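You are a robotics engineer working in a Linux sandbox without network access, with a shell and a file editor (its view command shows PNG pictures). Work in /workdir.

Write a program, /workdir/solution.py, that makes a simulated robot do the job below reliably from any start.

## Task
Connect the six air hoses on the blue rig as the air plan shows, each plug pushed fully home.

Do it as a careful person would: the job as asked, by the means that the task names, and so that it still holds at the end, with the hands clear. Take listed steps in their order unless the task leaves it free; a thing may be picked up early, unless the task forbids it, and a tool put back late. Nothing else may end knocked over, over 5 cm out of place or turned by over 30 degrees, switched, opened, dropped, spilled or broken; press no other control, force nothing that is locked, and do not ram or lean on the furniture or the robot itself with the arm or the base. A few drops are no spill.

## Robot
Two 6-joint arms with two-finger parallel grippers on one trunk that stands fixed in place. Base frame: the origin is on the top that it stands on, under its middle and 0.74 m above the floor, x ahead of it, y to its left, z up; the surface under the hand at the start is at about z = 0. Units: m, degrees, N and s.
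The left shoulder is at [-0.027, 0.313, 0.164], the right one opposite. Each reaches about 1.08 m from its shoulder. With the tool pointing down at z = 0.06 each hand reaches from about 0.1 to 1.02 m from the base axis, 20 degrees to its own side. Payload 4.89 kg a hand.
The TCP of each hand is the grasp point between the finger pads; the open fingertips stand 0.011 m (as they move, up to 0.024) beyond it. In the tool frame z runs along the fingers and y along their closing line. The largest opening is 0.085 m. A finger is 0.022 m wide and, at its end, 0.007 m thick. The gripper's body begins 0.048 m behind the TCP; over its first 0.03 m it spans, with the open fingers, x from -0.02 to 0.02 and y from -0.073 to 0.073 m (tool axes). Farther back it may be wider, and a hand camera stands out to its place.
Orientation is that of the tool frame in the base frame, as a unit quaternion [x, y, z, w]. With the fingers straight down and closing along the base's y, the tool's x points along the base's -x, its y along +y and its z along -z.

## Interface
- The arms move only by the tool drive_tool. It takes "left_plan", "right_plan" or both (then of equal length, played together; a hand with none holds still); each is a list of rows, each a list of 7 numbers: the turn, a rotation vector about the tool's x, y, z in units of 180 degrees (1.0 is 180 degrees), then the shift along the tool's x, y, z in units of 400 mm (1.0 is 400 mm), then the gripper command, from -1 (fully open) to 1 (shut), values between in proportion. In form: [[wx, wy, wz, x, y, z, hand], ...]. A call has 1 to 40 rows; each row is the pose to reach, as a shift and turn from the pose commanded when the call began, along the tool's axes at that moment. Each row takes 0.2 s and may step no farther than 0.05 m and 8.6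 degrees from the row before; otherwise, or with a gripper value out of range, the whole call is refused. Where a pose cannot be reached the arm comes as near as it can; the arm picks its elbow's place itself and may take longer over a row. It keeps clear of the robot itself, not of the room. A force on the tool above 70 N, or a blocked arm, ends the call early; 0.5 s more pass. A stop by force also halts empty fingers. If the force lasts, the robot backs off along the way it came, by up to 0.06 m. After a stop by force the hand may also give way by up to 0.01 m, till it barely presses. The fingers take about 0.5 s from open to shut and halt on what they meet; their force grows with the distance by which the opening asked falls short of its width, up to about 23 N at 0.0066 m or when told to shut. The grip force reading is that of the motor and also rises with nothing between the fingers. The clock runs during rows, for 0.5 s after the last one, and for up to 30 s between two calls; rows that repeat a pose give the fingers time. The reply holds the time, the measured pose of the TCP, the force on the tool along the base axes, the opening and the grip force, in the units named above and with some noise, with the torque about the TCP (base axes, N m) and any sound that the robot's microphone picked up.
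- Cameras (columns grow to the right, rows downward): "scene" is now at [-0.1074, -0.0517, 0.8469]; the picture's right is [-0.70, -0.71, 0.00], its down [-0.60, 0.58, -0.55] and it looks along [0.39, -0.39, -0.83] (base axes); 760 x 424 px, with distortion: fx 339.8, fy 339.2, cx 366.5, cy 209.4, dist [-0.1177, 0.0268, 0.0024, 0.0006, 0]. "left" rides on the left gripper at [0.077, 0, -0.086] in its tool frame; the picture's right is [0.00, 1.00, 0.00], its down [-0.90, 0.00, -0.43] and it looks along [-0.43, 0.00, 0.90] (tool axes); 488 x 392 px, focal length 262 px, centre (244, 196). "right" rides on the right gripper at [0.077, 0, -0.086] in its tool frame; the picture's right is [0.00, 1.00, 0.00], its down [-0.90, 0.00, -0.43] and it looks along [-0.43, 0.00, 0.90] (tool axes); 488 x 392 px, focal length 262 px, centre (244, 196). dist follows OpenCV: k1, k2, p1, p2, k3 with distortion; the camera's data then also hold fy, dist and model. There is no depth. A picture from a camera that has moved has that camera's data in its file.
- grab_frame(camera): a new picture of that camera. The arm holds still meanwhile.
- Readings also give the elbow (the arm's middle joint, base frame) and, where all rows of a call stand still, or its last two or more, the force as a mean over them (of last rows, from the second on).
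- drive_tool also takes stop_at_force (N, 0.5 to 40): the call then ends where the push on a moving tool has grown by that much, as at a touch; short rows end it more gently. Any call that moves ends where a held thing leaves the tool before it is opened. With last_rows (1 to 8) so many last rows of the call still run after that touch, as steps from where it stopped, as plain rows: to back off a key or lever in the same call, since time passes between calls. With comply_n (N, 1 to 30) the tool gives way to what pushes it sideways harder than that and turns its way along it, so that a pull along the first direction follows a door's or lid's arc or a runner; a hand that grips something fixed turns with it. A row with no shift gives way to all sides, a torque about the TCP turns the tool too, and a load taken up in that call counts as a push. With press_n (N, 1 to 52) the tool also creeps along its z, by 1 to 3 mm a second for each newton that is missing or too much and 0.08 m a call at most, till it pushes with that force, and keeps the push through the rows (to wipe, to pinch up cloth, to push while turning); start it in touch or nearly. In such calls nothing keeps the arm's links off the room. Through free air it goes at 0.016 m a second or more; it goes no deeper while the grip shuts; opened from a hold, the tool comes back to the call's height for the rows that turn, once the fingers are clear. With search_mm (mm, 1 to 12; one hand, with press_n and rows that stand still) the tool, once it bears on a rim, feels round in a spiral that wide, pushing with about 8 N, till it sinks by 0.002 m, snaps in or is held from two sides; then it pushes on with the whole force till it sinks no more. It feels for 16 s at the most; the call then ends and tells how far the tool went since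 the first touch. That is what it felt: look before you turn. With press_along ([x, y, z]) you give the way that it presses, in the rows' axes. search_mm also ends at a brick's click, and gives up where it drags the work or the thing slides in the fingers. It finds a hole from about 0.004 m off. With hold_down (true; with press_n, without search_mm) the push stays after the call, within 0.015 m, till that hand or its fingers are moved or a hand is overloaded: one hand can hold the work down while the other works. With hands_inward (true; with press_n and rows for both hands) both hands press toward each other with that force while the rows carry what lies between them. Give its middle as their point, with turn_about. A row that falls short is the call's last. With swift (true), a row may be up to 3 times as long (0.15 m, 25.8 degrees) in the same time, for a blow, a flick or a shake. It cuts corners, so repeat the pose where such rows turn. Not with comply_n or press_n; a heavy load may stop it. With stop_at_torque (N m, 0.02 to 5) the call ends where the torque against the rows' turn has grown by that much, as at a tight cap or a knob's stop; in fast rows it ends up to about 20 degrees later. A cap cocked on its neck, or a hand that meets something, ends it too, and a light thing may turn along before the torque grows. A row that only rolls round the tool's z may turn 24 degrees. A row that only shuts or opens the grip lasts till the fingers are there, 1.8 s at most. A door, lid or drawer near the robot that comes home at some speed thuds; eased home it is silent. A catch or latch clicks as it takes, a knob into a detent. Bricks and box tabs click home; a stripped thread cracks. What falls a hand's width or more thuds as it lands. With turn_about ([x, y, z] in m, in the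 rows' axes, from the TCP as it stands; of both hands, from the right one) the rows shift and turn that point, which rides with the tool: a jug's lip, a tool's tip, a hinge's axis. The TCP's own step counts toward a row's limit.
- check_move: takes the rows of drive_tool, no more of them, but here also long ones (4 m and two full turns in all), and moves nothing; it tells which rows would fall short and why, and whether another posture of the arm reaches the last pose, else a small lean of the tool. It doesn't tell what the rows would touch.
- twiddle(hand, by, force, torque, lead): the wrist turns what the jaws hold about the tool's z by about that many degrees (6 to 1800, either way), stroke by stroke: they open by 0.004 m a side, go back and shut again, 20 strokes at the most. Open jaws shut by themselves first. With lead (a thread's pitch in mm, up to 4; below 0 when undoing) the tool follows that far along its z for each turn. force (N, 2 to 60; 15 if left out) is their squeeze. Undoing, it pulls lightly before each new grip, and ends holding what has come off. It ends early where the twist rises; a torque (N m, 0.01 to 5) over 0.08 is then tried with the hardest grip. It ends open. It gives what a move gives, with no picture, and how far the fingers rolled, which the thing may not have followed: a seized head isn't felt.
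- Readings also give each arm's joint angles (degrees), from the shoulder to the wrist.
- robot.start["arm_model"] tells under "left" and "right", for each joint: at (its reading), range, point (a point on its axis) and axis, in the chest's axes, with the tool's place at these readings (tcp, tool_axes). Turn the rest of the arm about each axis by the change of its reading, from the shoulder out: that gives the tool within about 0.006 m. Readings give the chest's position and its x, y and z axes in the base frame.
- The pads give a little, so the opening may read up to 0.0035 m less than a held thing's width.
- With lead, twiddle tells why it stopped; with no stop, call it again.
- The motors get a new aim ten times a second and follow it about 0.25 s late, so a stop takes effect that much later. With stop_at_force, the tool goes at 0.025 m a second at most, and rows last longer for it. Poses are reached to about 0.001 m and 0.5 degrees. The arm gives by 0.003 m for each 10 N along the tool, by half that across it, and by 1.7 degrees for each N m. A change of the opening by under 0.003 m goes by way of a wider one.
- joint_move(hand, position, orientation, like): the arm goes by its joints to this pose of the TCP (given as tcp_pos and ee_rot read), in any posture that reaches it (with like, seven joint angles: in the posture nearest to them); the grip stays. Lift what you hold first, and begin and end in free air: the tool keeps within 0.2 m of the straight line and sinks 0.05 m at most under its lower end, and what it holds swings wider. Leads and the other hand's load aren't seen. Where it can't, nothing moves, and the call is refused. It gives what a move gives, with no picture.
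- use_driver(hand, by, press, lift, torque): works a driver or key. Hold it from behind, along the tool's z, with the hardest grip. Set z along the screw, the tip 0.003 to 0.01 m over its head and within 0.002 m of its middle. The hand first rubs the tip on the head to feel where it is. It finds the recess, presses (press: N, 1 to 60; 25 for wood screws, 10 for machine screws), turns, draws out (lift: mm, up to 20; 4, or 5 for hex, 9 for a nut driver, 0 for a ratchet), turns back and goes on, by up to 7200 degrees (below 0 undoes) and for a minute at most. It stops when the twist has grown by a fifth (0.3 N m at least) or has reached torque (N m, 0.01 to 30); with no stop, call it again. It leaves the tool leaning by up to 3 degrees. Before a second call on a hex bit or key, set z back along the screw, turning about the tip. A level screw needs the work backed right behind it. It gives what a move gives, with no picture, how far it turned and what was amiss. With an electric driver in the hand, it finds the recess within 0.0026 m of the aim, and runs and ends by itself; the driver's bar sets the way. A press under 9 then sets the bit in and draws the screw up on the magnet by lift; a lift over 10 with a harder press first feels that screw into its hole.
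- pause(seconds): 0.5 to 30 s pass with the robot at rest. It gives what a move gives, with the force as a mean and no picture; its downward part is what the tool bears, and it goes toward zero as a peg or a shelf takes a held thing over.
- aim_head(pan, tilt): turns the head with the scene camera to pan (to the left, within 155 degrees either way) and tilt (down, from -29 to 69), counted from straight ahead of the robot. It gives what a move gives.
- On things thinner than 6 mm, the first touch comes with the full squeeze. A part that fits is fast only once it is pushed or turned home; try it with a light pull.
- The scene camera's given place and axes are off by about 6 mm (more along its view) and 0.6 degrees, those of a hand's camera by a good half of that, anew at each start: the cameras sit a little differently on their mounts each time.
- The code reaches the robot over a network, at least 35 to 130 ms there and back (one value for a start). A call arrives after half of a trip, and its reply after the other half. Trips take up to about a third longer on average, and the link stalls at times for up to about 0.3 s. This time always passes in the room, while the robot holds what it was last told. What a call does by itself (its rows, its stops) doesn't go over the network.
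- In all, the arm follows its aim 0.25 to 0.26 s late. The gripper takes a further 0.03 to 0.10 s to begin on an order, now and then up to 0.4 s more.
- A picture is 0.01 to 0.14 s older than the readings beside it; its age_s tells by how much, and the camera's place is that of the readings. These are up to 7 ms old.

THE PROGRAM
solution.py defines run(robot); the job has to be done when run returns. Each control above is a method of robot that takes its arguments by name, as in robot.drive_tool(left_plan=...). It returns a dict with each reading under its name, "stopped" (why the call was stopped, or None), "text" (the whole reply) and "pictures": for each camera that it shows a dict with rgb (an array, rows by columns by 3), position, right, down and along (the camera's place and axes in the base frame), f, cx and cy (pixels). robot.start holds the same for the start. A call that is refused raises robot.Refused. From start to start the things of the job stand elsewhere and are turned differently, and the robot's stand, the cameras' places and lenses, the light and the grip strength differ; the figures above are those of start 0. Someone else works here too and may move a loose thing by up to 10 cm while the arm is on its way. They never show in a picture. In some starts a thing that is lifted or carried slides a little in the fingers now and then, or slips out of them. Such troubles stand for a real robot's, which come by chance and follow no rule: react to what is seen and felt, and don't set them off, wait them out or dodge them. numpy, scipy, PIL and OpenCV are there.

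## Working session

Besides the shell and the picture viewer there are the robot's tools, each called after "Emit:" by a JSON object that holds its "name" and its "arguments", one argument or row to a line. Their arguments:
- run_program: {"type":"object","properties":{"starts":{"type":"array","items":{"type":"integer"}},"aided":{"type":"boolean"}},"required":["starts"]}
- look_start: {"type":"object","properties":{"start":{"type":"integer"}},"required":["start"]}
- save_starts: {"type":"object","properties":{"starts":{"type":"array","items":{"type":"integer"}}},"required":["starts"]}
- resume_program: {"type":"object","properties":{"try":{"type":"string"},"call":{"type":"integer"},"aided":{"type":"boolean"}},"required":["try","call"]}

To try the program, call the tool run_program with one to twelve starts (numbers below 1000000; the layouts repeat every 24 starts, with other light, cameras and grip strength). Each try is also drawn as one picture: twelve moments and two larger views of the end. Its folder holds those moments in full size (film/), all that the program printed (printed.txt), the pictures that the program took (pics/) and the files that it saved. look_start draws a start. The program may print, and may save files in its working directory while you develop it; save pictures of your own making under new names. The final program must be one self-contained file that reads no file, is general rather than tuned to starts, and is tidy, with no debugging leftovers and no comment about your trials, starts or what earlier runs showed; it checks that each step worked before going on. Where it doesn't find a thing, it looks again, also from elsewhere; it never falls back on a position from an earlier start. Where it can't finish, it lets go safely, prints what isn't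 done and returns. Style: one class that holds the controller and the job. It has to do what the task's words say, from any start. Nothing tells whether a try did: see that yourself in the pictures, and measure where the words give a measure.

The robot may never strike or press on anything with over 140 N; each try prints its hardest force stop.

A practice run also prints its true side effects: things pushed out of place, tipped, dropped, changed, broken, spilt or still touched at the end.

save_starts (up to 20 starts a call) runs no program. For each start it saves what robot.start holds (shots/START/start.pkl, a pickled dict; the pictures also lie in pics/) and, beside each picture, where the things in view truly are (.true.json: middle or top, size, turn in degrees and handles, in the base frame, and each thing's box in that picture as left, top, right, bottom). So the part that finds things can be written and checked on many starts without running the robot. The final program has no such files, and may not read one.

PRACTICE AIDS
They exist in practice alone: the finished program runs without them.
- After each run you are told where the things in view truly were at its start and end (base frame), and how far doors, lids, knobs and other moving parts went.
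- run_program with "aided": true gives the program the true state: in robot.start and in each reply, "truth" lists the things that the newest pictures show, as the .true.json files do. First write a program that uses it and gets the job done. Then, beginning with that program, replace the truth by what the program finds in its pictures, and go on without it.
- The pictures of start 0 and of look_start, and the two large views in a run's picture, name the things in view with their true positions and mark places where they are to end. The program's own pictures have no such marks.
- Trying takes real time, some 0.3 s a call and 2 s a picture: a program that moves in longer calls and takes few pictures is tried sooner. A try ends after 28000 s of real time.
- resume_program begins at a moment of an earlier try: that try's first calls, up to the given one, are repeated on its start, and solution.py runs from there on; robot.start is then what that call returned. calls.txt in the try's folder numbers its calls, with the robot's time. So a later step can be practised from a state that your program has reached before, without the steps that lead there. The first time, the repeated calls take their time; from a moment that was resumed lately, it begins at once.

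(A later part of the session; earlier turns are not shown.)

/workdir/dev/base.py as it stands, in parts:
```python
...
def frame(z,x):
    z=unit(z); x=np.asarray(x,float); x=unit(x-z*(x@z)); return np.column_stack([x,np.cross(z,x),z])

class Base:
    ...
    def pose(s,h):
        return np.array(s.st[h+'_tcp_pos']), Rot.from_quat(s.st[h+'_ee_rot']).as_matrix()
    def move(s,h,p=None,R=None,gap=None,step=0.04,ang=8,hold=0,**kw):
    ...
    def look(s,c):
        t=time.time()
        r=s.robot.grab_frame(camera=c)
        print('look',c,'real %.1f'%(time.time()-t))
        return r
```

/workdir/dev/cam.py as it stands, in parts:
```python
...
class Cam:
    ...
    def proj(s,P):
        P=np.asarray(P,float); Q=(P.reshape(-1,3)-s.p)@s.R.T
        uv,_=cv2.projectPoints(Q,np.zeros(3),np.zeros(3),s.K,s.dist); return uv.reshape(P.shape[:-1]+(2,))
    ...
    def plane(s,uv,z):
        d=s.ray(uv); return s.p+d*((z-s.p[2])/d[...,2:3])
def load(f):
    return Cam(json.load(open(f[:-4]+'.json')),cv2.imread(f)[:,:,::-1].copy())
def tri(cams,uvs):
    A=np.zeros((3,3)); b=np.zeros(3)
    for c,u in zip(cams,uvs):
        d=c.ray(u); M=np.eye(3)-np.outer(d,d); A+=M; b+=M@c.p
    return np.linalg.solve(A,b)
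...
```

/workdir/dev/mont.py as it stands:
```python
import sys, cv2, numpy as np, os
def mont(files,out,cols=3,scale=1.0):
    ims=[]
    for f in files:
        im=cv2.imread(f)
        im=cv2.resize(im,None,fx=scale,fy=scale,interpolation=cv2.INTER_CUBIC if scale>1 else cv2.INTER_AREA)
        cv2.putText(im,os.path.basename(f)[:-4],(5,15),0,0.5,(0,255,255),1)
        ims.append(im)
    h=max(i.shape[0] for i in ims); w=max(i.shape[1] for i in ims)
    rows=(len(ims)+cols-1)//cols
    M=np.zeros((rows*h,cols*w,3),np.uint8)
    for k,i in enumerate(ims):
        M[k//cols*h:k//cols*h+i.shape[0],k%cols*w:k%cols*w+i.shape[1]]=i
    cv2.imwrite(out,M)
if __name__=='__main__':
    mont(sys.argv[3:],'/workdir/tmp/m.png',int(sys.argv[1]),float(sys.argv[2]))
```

View /workdir/tmp/m0.png

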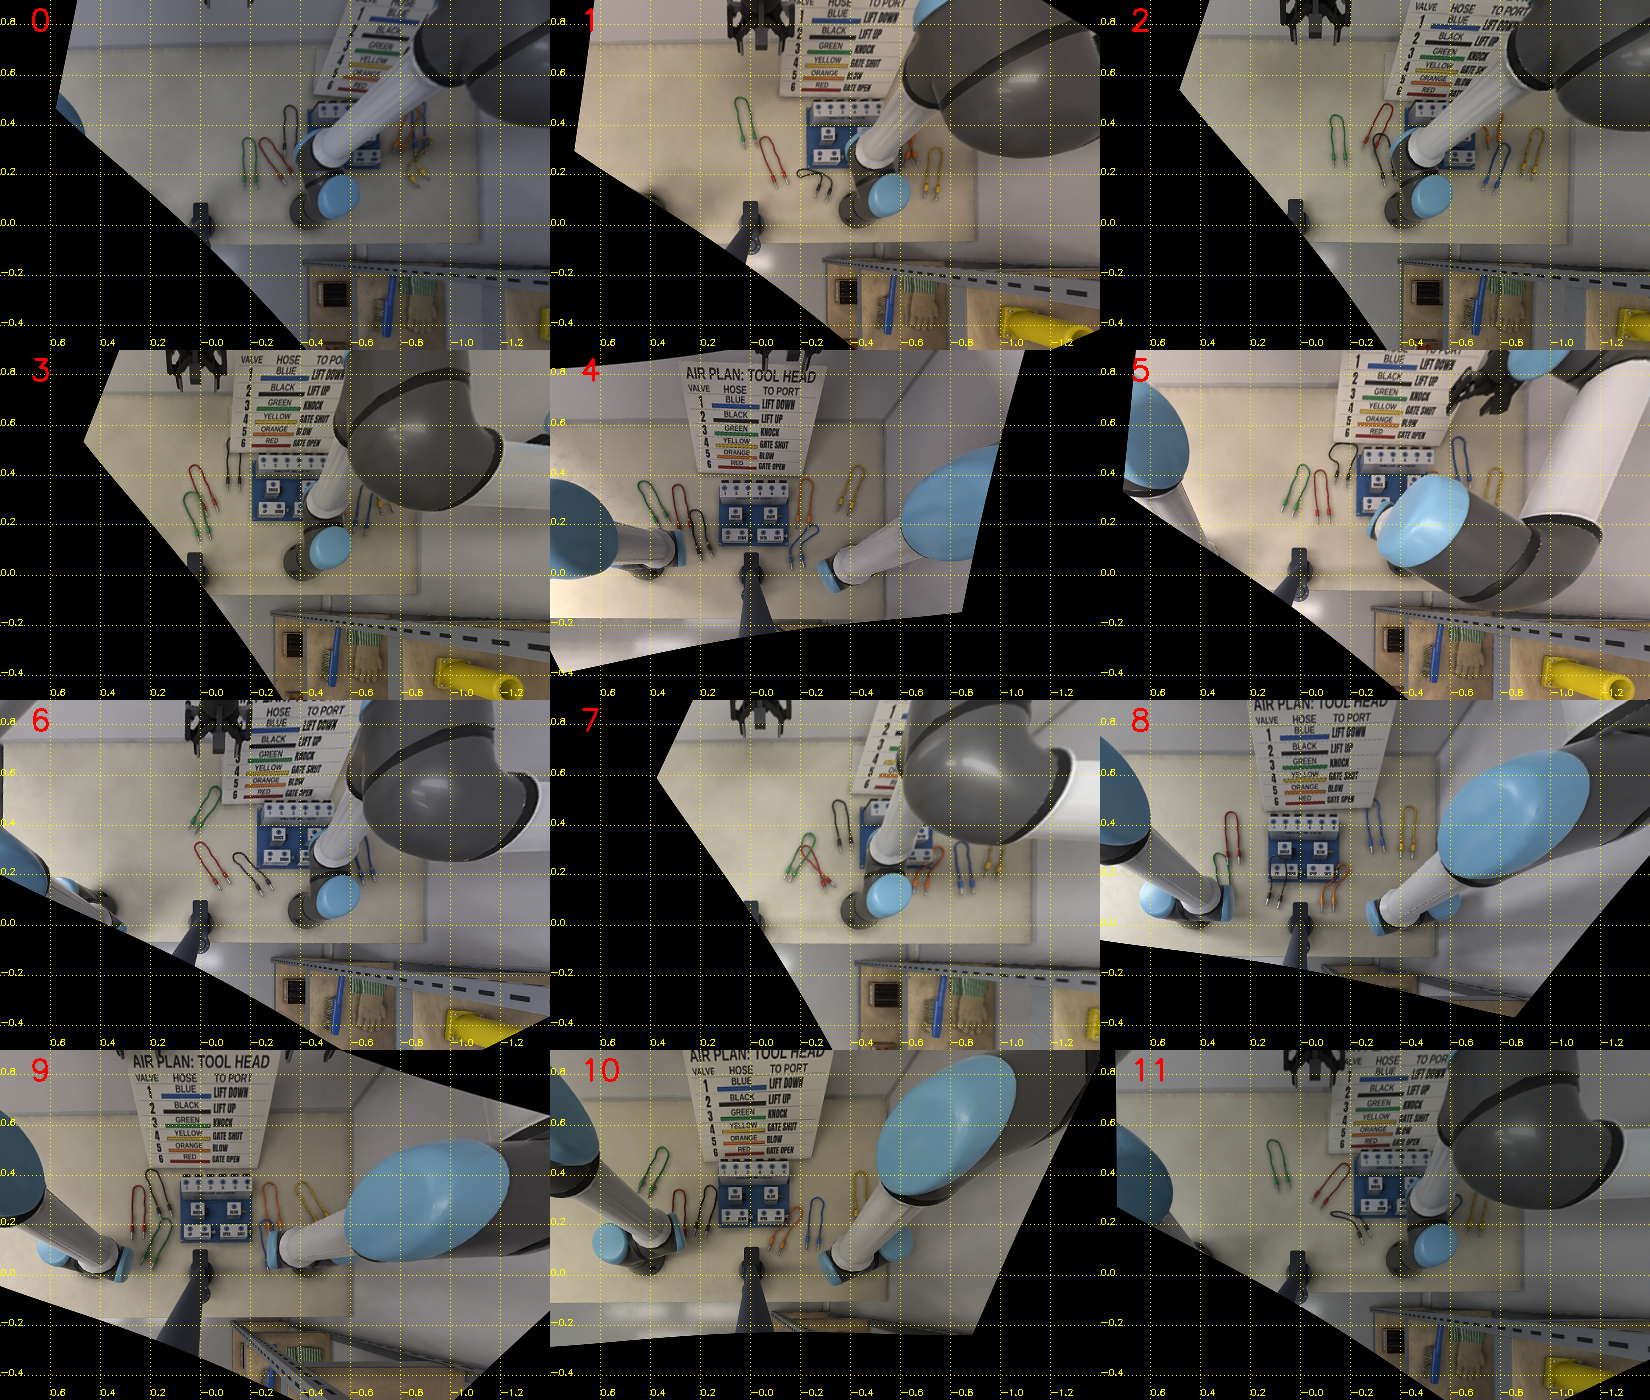

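View /workdir/tmp/m1.png

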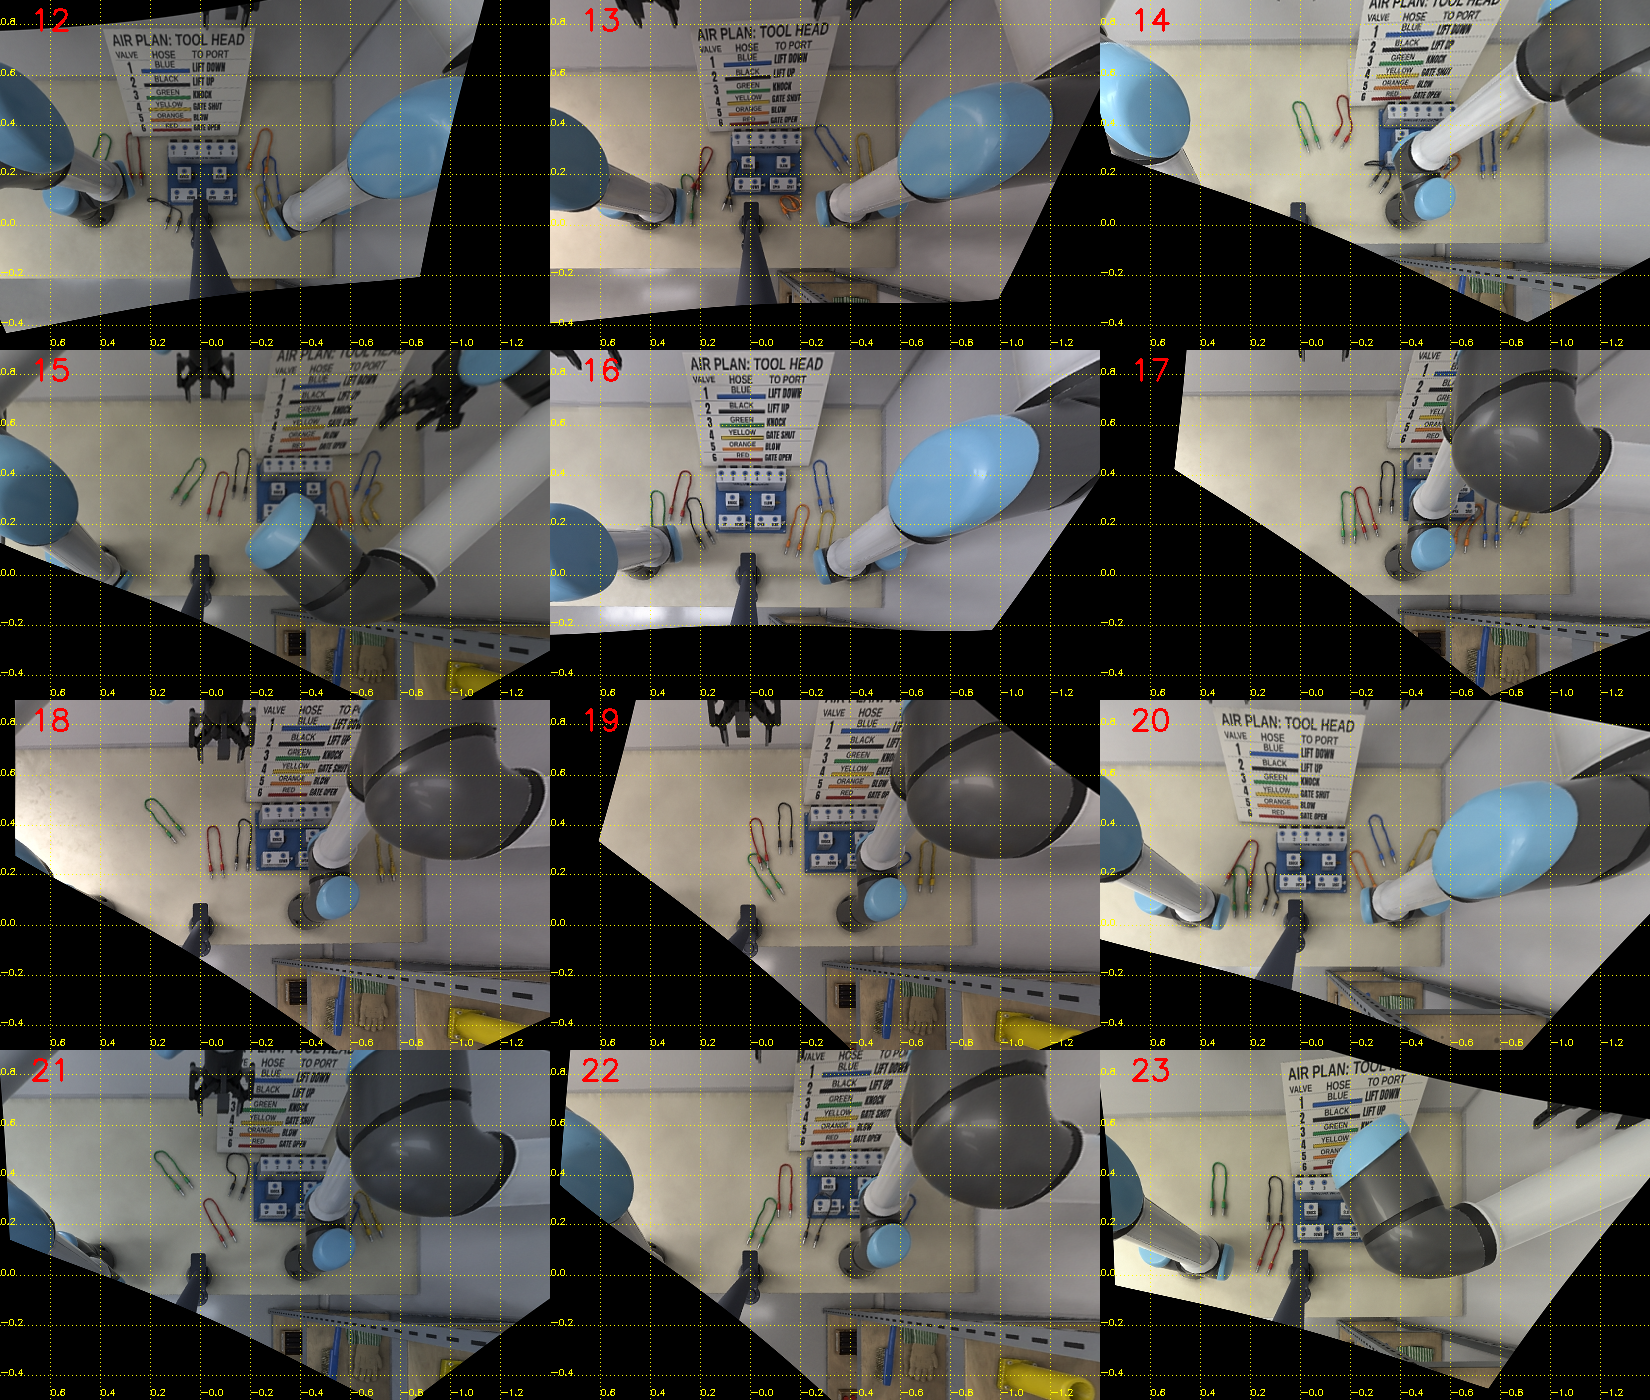

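```bash
cd /workdir; cat > dev/t2.py <<'EOF'
import sys; sys.path.insert(0,'dev')
from cam import *
np.set_printoptions(precision=4,suppress=True,linewidth=160)
cams=[load(f'runs/004_start16/pics/{n}_right.png') for n in ['002','004','006','009','011','013','016']]
dets=[]
for c in cams:
    hsv=cv2.cvtColor(c.rgb,cv2.COLOR_RGB2HSV)
    m=((hsv[...,0]>100)&(hsv[...,0]<120)&(hsv[...,1]>90)&(hsv[...,2]>130)).astype(np.uint8)
    cs,h=cv2.findContours(m,cv2.RETR_CCOMP,cv2.CHAIN_APPROX_NONE)
    D=[]
    for k,cc in enumerate(cs):
        if h[0,k,3]<0 and h[0,k,2]>=0 and 15<len(cc)<120:
            e=cv2.fitEllipse(cc); 
            if cv2.contourArea(cc)>0.9*np.pi/4*e[1][0]*e[1][1]: D.append((e[0],max(e[1])))
    dets.append(D)
pts=[]
for i,(c,D) in enumerate(zip(cams,dets)):
    for u,r in D: pts.append((i,u,c.plane(u,0.055),r))
used=set()
for a,pa in enumerate(pts):
    if a in used: continue
    g=[b for b,pb in enumerate(pts) if np.linalg.norm(pb[2]-pa[2])<0.018]
    used|=set(g)
    if len(g)>1:
        P=tri([cams[pts[b][0]] for b in g],[pts[b][1] for b in g])
        print(len(g),P,[np.round(np.linalg.norm(cams[pts[b][0]].proj(P)-pts[b][1]),1) for b in g], np.round([pts[b][3]*((P-cams[pts[b][0]].p)@cams[pts[b][0]].R[2])/262 for b in g],4))
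EOF
python3 dev/t2.py; python3 dev/mont.py 2 1.6 runs/004_start16/pics/01[136]_right.png runs/004_start16/film/11_12s.png
```

```text
2 [0.3721 0.0559 0.0688] [np.float64(0.0), np.float64(0.0)] [0.0161 0.0157]
3 [0.3714 0.0112 0.0709] [np.float64(0.2), np.float64(0.2), np.float64(0.2)] [0.0156 0.0158 0.0157]
3 [ 0.3714 -0.0327  0.0709] [np.float64(0.2), np.float64(0.2), np.float64(0.1)] [0.0152 0.0156 0.0157]
3 [ 0.3717 -0.0765  0.0707] [np.float64(0.2), np.float64(0.2), np.float64(0.3)] [0.0149 0.015  0.0155]
2 [ 0.3734 -0.1218  0.0666] [np.float64(0.1), np.float64(0.1)] [0.0154 0.0152]
7 [ 0.2909 -0.0747  0.0544] [np.float64(0.6), np.float64(0.2), np.float64(0.3), np.float64(0.4), np.float64(0.4), np.float64(0.2), np.float64(0.5)] [0.0163 0.0161 0.0157 0.0164 0.0156 0.0155 0.0155]
3 [0.2903 0.0587 0.0554] [np.float64(0.2), np.float64(0.2), np.float64(0.1)] [0.0178 0.0156 0.0169]
5 [0.2135 0.0341 0.0447] [np.float64(0.2), np.float64(0.5), np.float64(0.1), np.float64(0.2), np.float64(0.6)] [0.015  0.0185 0.0163 0.0167 0.0172]
5 [0.2135 0.0882 0.0445] [np.float64(0.3), np.float64(0.5), np.float64(0.3), np.float64(0.1), np.float64(0.2)] [0.0147 0.0157 0.0197 0.0175 0.0179]
6 [ 0.2139 -0.0479  0.0446] [np.float64(0.2), np.float64(0.2), np.float64(0.5), np.float64(0.2), np.float64(0.2), np.float64(0.4)] [0.0155 0.016  0.0176 0.016  0.0158 0.0161]
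6 [ 0.2141 -0.1018  0.0445] [np.float64(0.2), np.float64(0.3), np.float64(0.6), np.float64(0.4), np.float64(0.1), np.float64(0.4)] [0.0155 0.0159 0.0185 0.0164 0.0149 0.0156]
2 [0.3743 0.0121 0.0684] [np.float64(0.1), np.float64(0.1)] [0.016  0.0155]
2 [ 0.374  -0.0326  0.0687] [np.float64(0.2), np.float64(0.1)] [0.0159 0.015 ]
2 [ 0.374  -0.0768  0.0688] [np.float64(0.2), np.float64(0.1)] [0.0157 0.0155]
```

View /workdir/tmp/m.png

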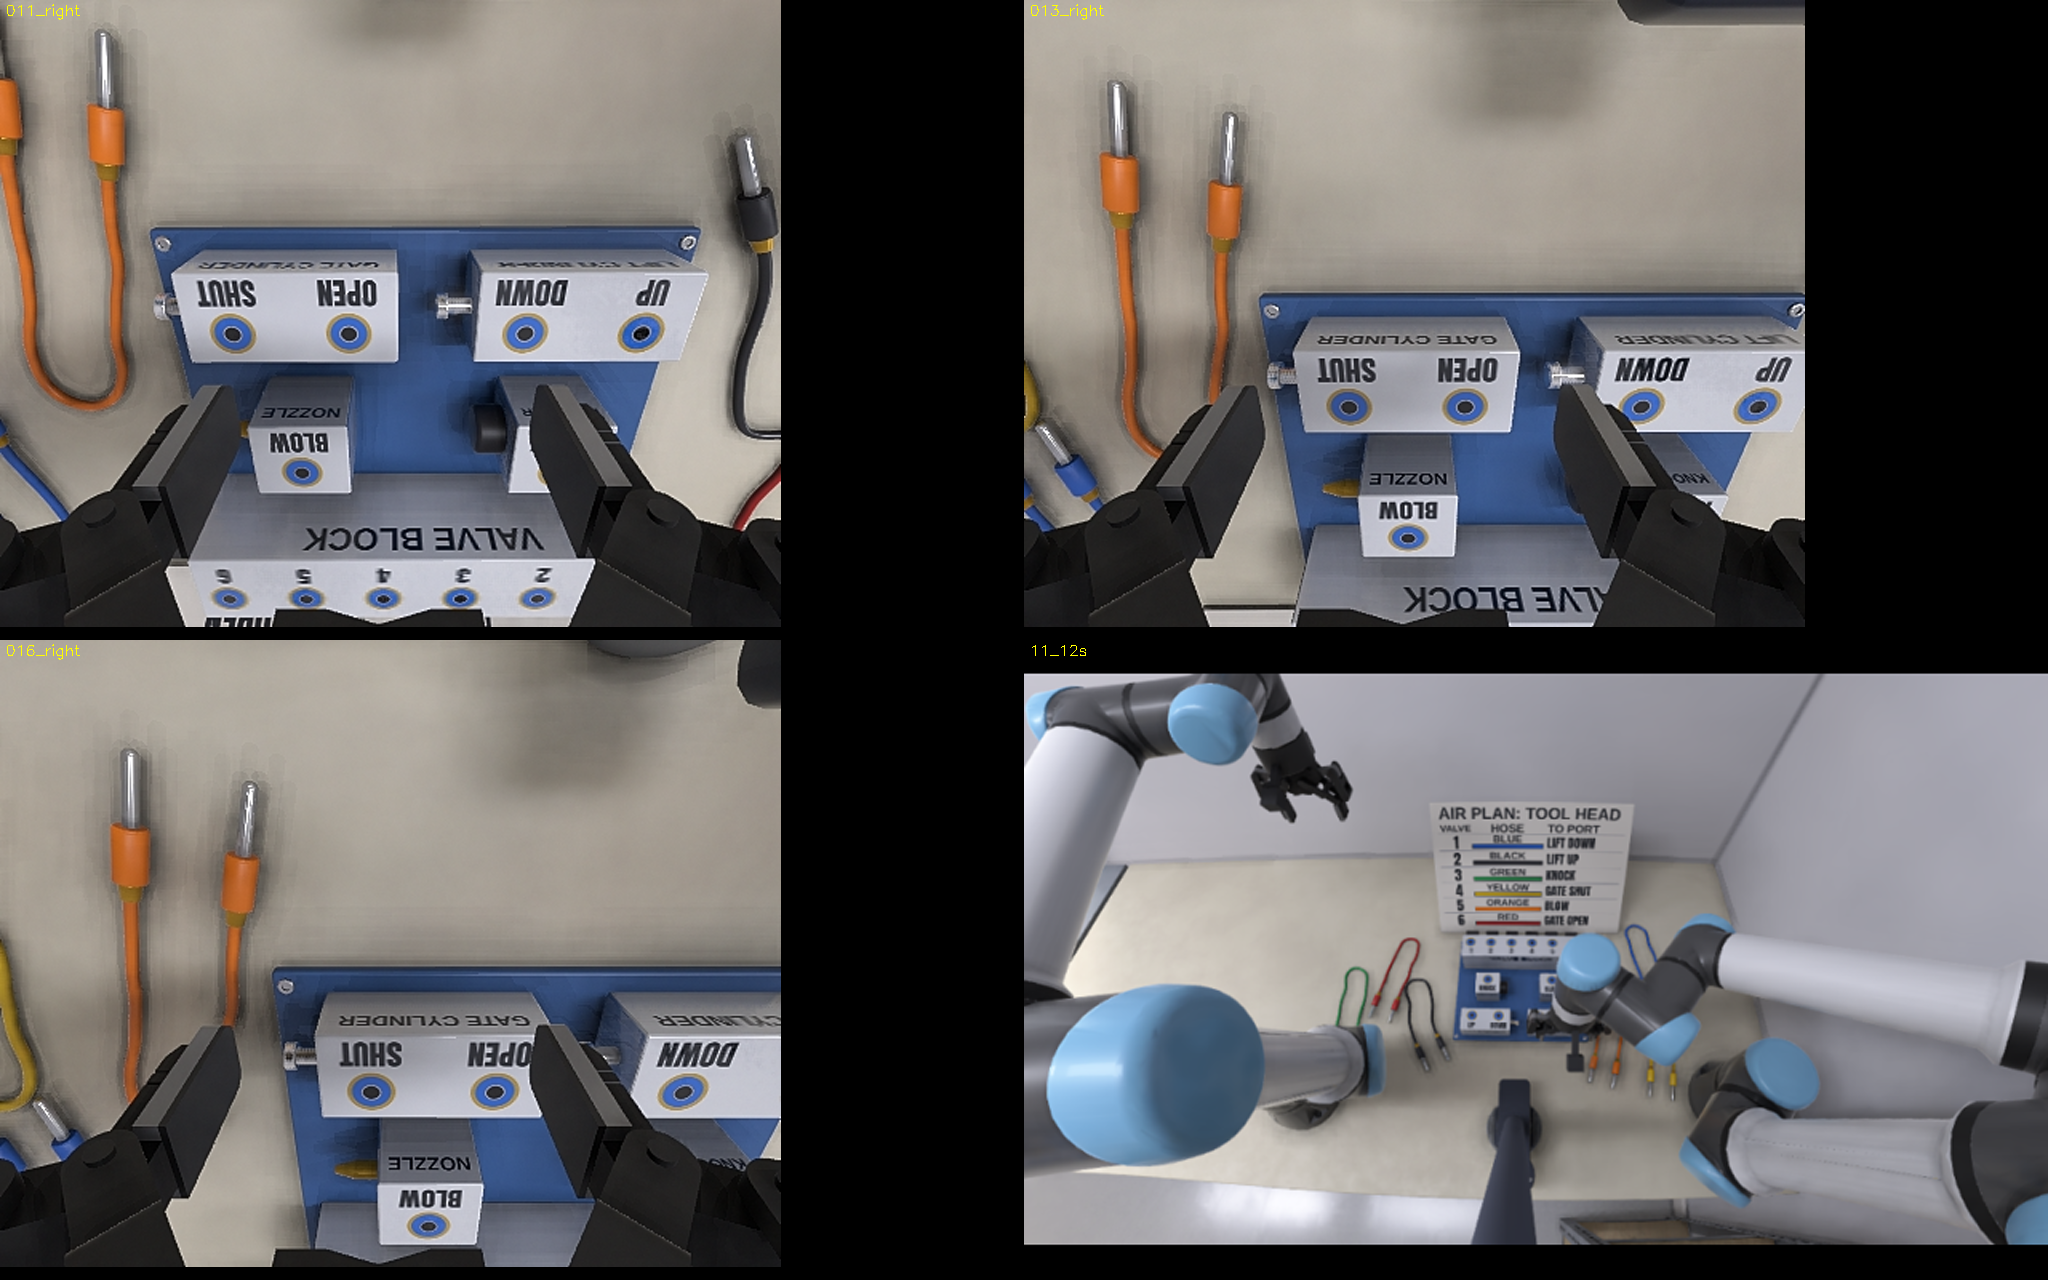

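```bash
cd /workdir; cat > dev/kin.py <<'EOF'
import numpy as np
SH=np.array([0.06,-0.42,0.164]); UP=np.array([0,0,1.]); MIR=np.array([1,-1,1.])
QLO=np.radians([-170,-95,2,-66,-170,-175]); QHI=np.radians([170,112,164,273,170,175])
def fk(hand,q):
    q=np.asarray(q,float); a,b,c,d,e5,f=[q[...,i,None] for i in range(6)]
    o=np.zeros_like(a); r=np.concatenate([np.cos(a),np.sin(a),o],-1); n=np.concatenate([-np.sin(a),np.cos(a),o],-1)
    u=r*np.sin(b)+UP*np.cos(b); v=r*np.sin(b+c)+UP*np.cos(b+c); ph=b+c-d
    e=r*np.cos(ph)-UP*np.sin(ph); m=np.cross(n,e); z=n*np.cos(e5)+m*np.sin(e5)
    x=-e*np.cos(f)-np.cross(z,e)*np.sin(f)
    W=SH+0.425*u+0.392*v+0.134*n+0.1*e; p=W+0.242*z
    if hand=='left': p,x,z=p*MIR,x*MIR,z*MIR
    return p,np.stack([x,np.cross(z,x),z],-1)
def ik(hand,p,R,flip=1):
    x,z=R[...,0],R[...,2]
    if hand=='left': p,x,z=p*MIR,x*MIR,z*MIR
    W=p-0.242*z-SH; rho=np.hypot(W[...,0],W[...,1])
    with np.errstate(invalid='ignore'):
        a=np.arctan2(W[...,1],W[...,0])-np.arcsin(0.134/rho)
        o=np.zeros_like(a); r=np.stack([np.cos(a),np.sin(a),o],-1); n=np.stack([-np.sin(a),np.cos(a),o],-1)
        c5=(z*n).sum(-1); e5=flip*np.arccos(c5); m=(z-n*c5[...,None])/np.sin(e5)[...,None]; e=np.cross(m,n)
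        ph=np.arctan2(-e[...,2],(e*r).sum(-1)); V=W-0.1*e; h=(V*r).sum(-1); k=V[...,2]
        c=np.arccos((h*h+k*k-0.425**2-0.392**2)/(2*0.425*0.392))
        b=np.arctan2(h,k)-np.arctan2(0.392*np.sin(c),0.425+0.392*np.cos(c))
        d=(b+c-ph+np.radians(76))%(2*np.pi)-np.radians(76)
        f=np.arctan2(-(x*np.cross(z,e)).sum(-1),-(x*e).sum(-1))
    return np.stack([(a+np.pi)%(2*np.pi)-np.pi,b,c,d,e5,f],-1)
EOF
python3 - <<'EOF'
import sys; sys.path.insert(0,'/workdir/dev')
from kin import *
import pickle
from scipy.spatial.transform import Rotation as Rot
np.set_printoptions(precision=4,suppress=True,linewidth=160)
for s in range(0,24,3):
    d=pickle.load(open(f'/workdir/shots/{s}/start.pkl','rb'))
    for h in ['left','right']:
        q=np.radians(np.delete(d['arm_model'][h]['at'],2)); p,R=fk(h,q)
        P=d['pictures'][h]; Rc=np.array([P['right'],P['down'],P['along']]).T
        print(s,h,(p-d[h+'_tcp_pos'])*1000,np.degrees(ik(h,p,R)-q).round(3), R.T@(P['position']-np.array(d[h+'_tcp_pos'])), (R.T@Rc)[:,2], (R.T@Rc)[:,0],P['f'],P['cx'],P['cy'],P['rgb'].shape)
EOF
```

```text
0 left [0.1356 0.0991 0.3638] [ 0.  0.  0.  0.  0. -0.] [ 0.0763 -0.0001 -0.0859] [-0.4299 -0.0007  0.9029] [0.001  1.     0.0013] 261.9 244.0 196.0 (392, 488, 3)
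0 right [-0.0503  0.0478 -0.0347] [ 0.  0.  0.  0.  0. -0.] [ 0.0769  0.0008 -0.0863] [-0.43   -0.0006  0.9028] [0.0013 1.     0.0013] 261.9 244.0 196.0 (392, 488, 3)
3 left [-0.217  -0.2056  0.0753] [ 0.  0. -0.  0.  0. -0.] [ 0.0775  0.0002 -0.0854] [-0.4307 -0.0003  0.9025] [0.     1.     0.0004] 261.9 244.0 196.0 (392, 488, 3)
3 right [-0.0847  0.0452  0.1016] [0. 0. 0. 0. 0. 0.] [ 0.0763 -0.0007 -0.0867] [-0.4307 -0.0003  0.9025] [0.     1.     0.0004] 261.9 244.0 196.0 (392, 488, 3)
6 left [ 0.0901 -0.094  -0.0681] [ 0.  0.  0.  0.  0. -0.] [ 0.077  -0.0004 -0.0855] [-0.4309 -0.0002  0.9024] [0.0003 1.     0.0002] 261.9 244.0 196.0 (392, 488, 3)
6 right [-0.1807  0.0073  0.0713] [ 0. -0. -0. -0.  0.  0.] [ 0.0759 -0.0001 -0.0865] [-0.4308 -0.0003  0.9025] [0.0002 1.     0.0005] 261.9 244.0 196.0 (392, 488, 3)
9 left [ 0.0125 -0.0179  0.2244] [ 0. -0.  0.  0.  0.  0.] [ 0.0773 -0.0003 -0.0856] [-0.4303 -0.0004  0.9027] [-0.0008  1.     -0.    ] 261.9 244.0 196.0 (392, 488, 3)
9 right [-0.2174  0.0697  0.0392] [ 0. -0.  0.  0.  0. -0.] [ 0.0764  0.     -0.0866] [-0.4305 -0.0005  0.9026] [-0.0007  1.      0.0001] 261.9 244.0 196.0 (392, 488, 3)
12 left [0.196  0.2329 0.0338] [ 0. -0.  0.  0.  0.  0.] [ 0.0762  0.0005 -0.0854] [-0.4307 -0.0001  0.9024] [-0.0015  1.     -0.0006] 261.9 244.0 196.0 (392, 488, 3)
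12 right [ 0.0299  0.0018 -0.2323] [ 0. -0.  0. -0.  0.  0.] [ 0.0777  0.0002 -0.0865] [-0.431  -0.0002  0.9023] [-0.0016  1.     -0.0006] 261.9 244.0 196.0 (392, 488, 3)
15 left [ 0.0742 -0.214   0.0279] [-0. -0.  0.  0.  0.  0.] [ 0.077   0.0005 -0.0855] [-0.4298  0.0005  0.9029] [0.0009 1.     0.0001] 261.9 244.0 196.0 (392, 488, 3)
15 right [-0.2398 -0.0598  0.1982] [ 0. -0.  0.  0.  0.  0.] [ 0.0771 -0.0008 -0.0866] [-0.4297  0.0004  0.903 ] [ 0.0009  1.     -0.0001] 261.9 244.0 196.0 (392, 488, 3)
18 left [ 0.0904 -0.1561  0.1947] [ 0.  0. -0. -0.  0. -0.] [ 0.0769  0.0002 -0.0859] [-0.4303  0.0007  0.9027] [ 0.0007  1.     -0.0006] 261.9 244.0 196.0 (392, 488, 3)
18 right [-0.3662 -0.0506 -0.004 ] [ 0. -0.  0.  0.  0.  0.] [ 0.0769 -0.0008 -0.0864] [-0.4302  0.0009  0.9028] [ 0.0003  1.     -0.0009] 261.9 244.0 196.0 (392, 488, 3)
21 left [-0.0411 -0.3456  0.2046] [0. 0. 0. 0. 0. 0.] [ 0.0764 -0.0003 -0.0858] [-0.4308 -0.0009  0.9024] [0.0008 1.     0.0013] 261.9 244.0 196.0 (392, 488, 3)
21 right [-0.1383 -0.0618  0.0147] [-0. -0.  0.  0.  0. -0.] [ 0.0772  0.0005 -0.0865] [-0.4306 -0.0005  0.9025] [0.0006 1.     0.0009] 261.9 244.0 196.0 (392, 488, 3)
```

```bash
cd /workdir; cat > dev/t3.py <<'EOF'
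import sys; sys.path.insert(0,'dev')
from cam import *
out=[]
for n,cen,yaw in [('016',[0.109,-0.2],-105),('016',[0.121,-0.155],-105),('006',[0.121,-0.155],-105),('006',[0.159,0.149],-61),('004',[0.159,0.149],-61),('004',[0.093,-0.269],-100)]:
    c=load(f'runs/004_start16/pics/{n}_right.png')
    f=np.array([np.sin(np.radians(yaw)),-np.cos(np.radians(yaw)),0]); g=np.array([-f[1],f[0],0])
    S,T=np.meshgrid(np.arange(-0.045,0.045,0.0001),np.arange(-0.012,0.012,0.0001))
    P=np.array(cen+[0.007])+S[...,None]*f+T[...,None]*g
    uv=c.proj(P).astype(np.float32); o=cv2.remap(c.rgb,uv[...,0],uv[...,1],cv2.INTER_CUBIC)[:,:,::-1].copy()
    for k in range(0,900,50): o[:10+10*(k%100==50),k]=(0,0,255)
    for k in range(20,240,10): o[k,:10]=(0,0,255)
    out.append(o)
cv2.imwrite('tmp/m.png',np.vstack(out))
EOF
python3 dev/t3.py
```

```text
(no output)
```

View /workdir/tmp/m.png

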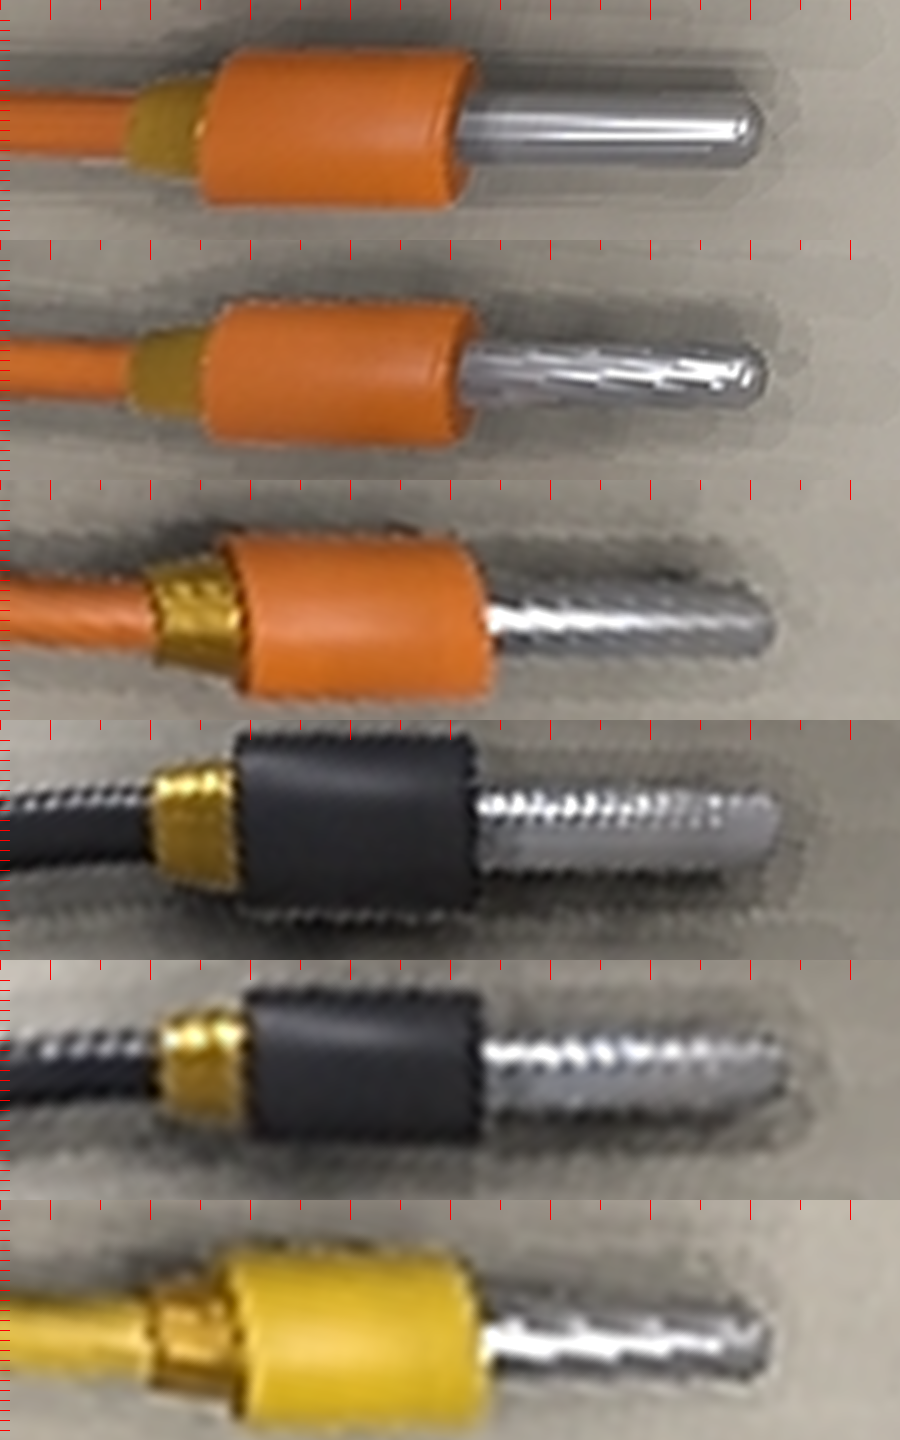

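```bash
cd /workdir; cat >> dev/base.py <<'EOF'
UPV=np.array([0,0,1.])
def tool_for(f,side,th):
    """plug direction f; side = unit vector normal to f, from plug toward the hand"""
    t=np.radians(th); z=np.sin(t)*f-np.cos(t)*side; x=np.cos(t)*f+np.sin(t)*side
    return frame(z,x)
def plugs(r,col):
    return [(t['centre'],t['yaw'],t['tilt']) for t in r['truth'] if t['name']==col+' hose plug']
EOF
cat dev/base.py > solution.py; cat >> solution.py <<'EOF'
def run(robot):
    b=Base(robot); h='left'; th=50; t=np.radians(th)
    # right hand watches from the right side
    b.move('right',[0.36,-0.17,0.22],frame([-0.1,0.75,-0.65],[0,1,1]))
    c=np.array([0.159,0.149,0.007]); a=np.radians(-151); f=np.array([np.cos(a),np.sin(a),0])
    R=tool_for(f,UPV,th)
    corner=c-0.018*f; corner[2]=0.001
    p=corner-R@np.array([-0.011,0,0.0245])
    sh=R.T@(c+0.001*f-p); print('shoulder in tool',sh)
    b.move(h,p+[0,0,0.12],R,gap=0.035); b.look(h)
    b.move(h,p+[0,0,0.03],R); b.look(h); b.look('right')
    b.move(h,p+[0,0,0.005],R,hold=1); b.move(h,p,R,hold=2); b.look(h)
    b.move(h,gap=0,hold=2); b.look(h)
    b.move(h,p+[0,0,0.05],R); r=b.look(h); print(plugs(r,'black'))
    b.move(h,p+[0,0,0.13],R); r=b.look(h); print(plugs(r,'black')); b.look('right')
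    port=np.array([0.2135,0.0882,0.045])
    R2=tool_for(-UPV,np.array([0,1.,0]),th)
    p2=port-R2@sh
    b.move(h,p2+[0,0,0.10],R2,ang=5); r=b.look(h); print(plugs(r,'black')); b.look('right')
    b.move(h,p2+[0,0,0.036],R2,hold=1); r=b.look(h); print(plugs(r,'black')); b.look('right'); b.look('scene')
    r=b.move(h,hold=0,press_n=15,search_mm=5,press_along=list(R2.T@-UPV)); print(r['text'])
    r=b.look(h); print(plugs(r,'black')); b.look('right')
    print('depth',b.pose(h)[0]-p2)
EOF
```

```text
(no output)
```

Emit:
{"name": "run_program", "arguments": {
  "starts": [16],
  "aided": true
}}

```text
start 16: the program ran to its end; ended at 35 s after 26 calls; force stops 0; side effects: ar black hose b is still touched; picture: runs/005_start16/film.png
truly, at the start (base frame, m): blue air hose middle [0.396, -0.291, 0.004]; blue hose plug middle [0.286, -0.286, 0.007], turned -81.0 degrees; blue hose plug middle [0.293, -0.331, 0.007], turned -81.0 degrees; black air hose middle [0.246, 0.207, 0.004]; black hose plug middle [0.136, 0.189, 0.007], turned -61.0 degrees; black hose plug middle [0.159, 0.149, 0.007], turned -61.0 degrees; green air hose middle [0.27, 0.361, 0.004]; yellow air hose middle [0.194, -0.311, 0.004]; orange air hose middle [0.218, -0.205, 0.004]; orange hose plug middle [0.121, -0.155, 0.007], turned -105.0 degrees; orange hose plug middle [0.109, -0.2, 0.007], turned -105.0 degrees; red air hose middle [0.348, 0.263, 0.004]; red hose plug middle [0.248, 0.308, 0.007], turned -102.0 degrees; red hose plug middle [0.239, 0.263, 0.007], turned -102.0 degrees; air plan middle [0.536, -0.028, 0.133], turned -90.0 degrees
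truly, at the end (base frame, m): blue air hose middle [0.396, -0.291, 0.004]; blue hose plug middle [0.286, -0.286, 0.007], turned -81.0 degrees; blue hose plug middle [0.293, -0.331, 0.007], turned -81.0 degrees; black air hose middle [0.229, 0.083, 0.189]; black hose plug middle [0.231, 0.081, 0.074], turned 178.0 degrees; black hose plug middle [0.214, 0.088, 0.093], turned 178.0 degrees; green air hose middle [0.27, 0.361, 0.004]; green hose plug middle [0.162, 0.382, 0.007], turned -89.0 degrees; green hose plug middle [0.163, 0.336, 0.007], turned -89.0 degrees; yellow air hose middle [0.194, -0.311, 0.004]; yellow hose plug middle [0.093, -0.269, 0.007], turned -100.0 degrees; yellow hose plug middle [0.085, -0.314, 0.007], turned -100.0 degrees; orange air hose middle [0.218, -0.205, 0.004]; orange hose plug middle [0.121, -0.155, 0.007], turned -105.0 degrees; orange hose plug middle [0.109, -0.2, 0.007], turned -105.0 degrees; red air hose middle [0.348, 0.263, 0.004]
eal 0.5 []
look left real 0.6
look right real 0.5
move left 2 t 8.4 err [0.1 0.1 0.4] 0.6 F [-0.5, 0.3, -0.1] gap 0.0352 0.1 None real 0.5 []
move left 3 t 9.7 err [ 0.   0.4 -0.1] 0.19 F [0.0, -0.1, -0.3] gap 0.0352 0.0 None real 0.5 []
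look left real 0.5
move left 3 t 11.2 err [ 0.   0.  -0.1] 0.0 F [-0.6, 0.4, 0.1] gap 0.0139 41.8 None real 0.9 []
look left real 0.7
move left 2 t 12.3 err [-0.5  0.4 -0.3] 0.25 F [0.4, 0.4, 1.0] gap 0.0139 41.2 None real 0.8 []
look left real 0.7
[([0.134, 0.192, 0.007], -63.0, 90), ([0.158, 0.149, 0.057], -61.0, 90)]
move left 3 t 13.7 err [-0.4 -0.1  0.6] 0.25 F [0.9, -0.3, -0.9] gap 0.0139 42.2 None real 1.0 []
look left real 0.8
[([0.157, 0.198, 0.013], -88.0, 70), ([0.158, 0.149, 0.138], -61.0, 90)]
look right real 0.5
move left 28 t 20.1 err [0.4 0.2 0.2] 0.33 F [-0.6, 0.2, 0.5] gap 0.0139 41.9 None real 4.3 []
look left real 1.0
[([0.231, 0.084, 0.121], 178.0, 17), ([0.214, 0.089, 0.146], 178.0, 1)]
look right real 0.6
move left 3 t 21.4 err [ 0.3  0.1 13.8] 0.24 F [-0.1, 0.6, -0.4] gap 0.0139 41.7 None real 0.8 []
look left real 0.7
[([0.231, 0.081, 0.074], 178.0, 17), ([0.214, 0.088, 0.095], 178.0, 1)]
look right real 0.6
look scene real 0.8
move left 1 t 34.4 err [-0.1 -0.4 -2.7] 0.0 F [-0.3, 0.1, -0.1] gap 0.0139 41.6 None real 5.4 []
time: 34.4
left_tcp_pos: [0.2137, 0.1061, 0.1228]
left_ee_rot: [0.663, 0.666, -0.242, 0.242]
left_contact_force: [-0.3, 0.1, -0.1]
left_mean force: [0.07, -0.02, -0.29]
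left_wrist_torque: [0.01, 0.0, -0.02]
left_finger_gap: 0.0139
left_gripper_force: 41.6
left_joint angles: [8.3, -37.5, 0.0, 159.1, 128.6, 50.4, -78.9]
left_elbow: [-0.1978, 0.4502, 0.4995]
left hand out of reach, approached as far as the arm can: row 1 (row 1: the arm would meet the robot's body; short by 0.0 m and 0.0 degrees)
right_tcp_pos: [0.3603, -0.1696, 0.2198]
right_ee_rot: [0.63, 0.655, 0.26, -0.327]
right_contact_force: [0.0, 0.3, 0.6]
right_mean force: [-0.02, 0.0, -0.02]
right_wrist_torque: [0.02, 0.02, 0.0]
right_finger_gap: 0.0854
right_gripper_force: 0.0
right_joint angles: [-11.9, -21.1, 0.0, 133.1, 90.6, 44.3, 66.8]
right_elbow: [-0.0874, -0.3819, 0.5614]
left joints allow a turn about the tool's z of: [90.0, -250.0]
chest position: [0.0001, 0.0, 0.1641]
chest axes: [[1.0, 0.0, 0.0], [0.0, 1.0, 0.0], [0.0, 0.0, 1.0]]
head pan, tilt: [0.5, 61.1]
look left real 0.8
[([0.231, 0.081, 0.074], 178.0, 17), ([0.214, 0.088, 0.093], 178.0, 1)]
look right real 0.5
depth [ 0.0002     -0.00027479  0.04710257]
```

```bash
cd /workdir; head -8 runs/005_start16/printed.txt; ls runs/005_start16/pics/*.png; python3 dev/mont.py 4 1 $(ls runs/005_start16/pics/*.png | grep -v -e 000_ -e scene)
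```

```text
move right 13 t 3.2 err [ 0.3  0.4 -0.2] 0.32 F [0.9, -0.3, -0.2] gap 0.0854 0.1 None real 1.1 []
shoulder in tool [5.80923124e-03 1.49877453e-17 3.51981188e-02]
move left 10 t 5.8 err [-0.5  0.4 -0.2] 0.41 F [-0.1, 0.7, 0.2] gap 0.0348 0.1 None real 0.8 []
look left real 1.1
move left 3 t 7.2 err [ 1.3 -0.7 -0.1] 0.39 F [-0.3, 0.0, -0.2] gap 0.0348 0.0 None real 0.5 []
look left real 0.6
look right real 0.5
move left 2 t 8.4 err [0.1 0.1 0.4] 0.6 F [-0.5, 0.3, -0.1] gap 0.0352 0.1 None real 0.5 []
runs/005_start16/pics/000_left.png
runs/005_start16/pics/000_right.png
runs/005_start16/pics/000_scene.png
runs/005_start16/pics/004_left.png
runs/005_start16/pics/006_left.png
runs/005_start16/pics/007_right.png
runs/005_start16/pics/010_left.png
runs/005_start16/pics/013_left.png
runs/005_start16/pics/015_left.png
runs/005_start16/pics/017_left.png
runs/005_start16/pics/018_right.png
runs/005_start16/pics/021_left.png
runs/005_start16/pics/022_right.png
runs/005_start16/pics/024_left.png
runs/005_start16/pics/025_right.png
runs/005_start16/pics/026_scene.png
runs/005_start16/pics/029_left.png
runs/005_start16/pics/030_right.png
```

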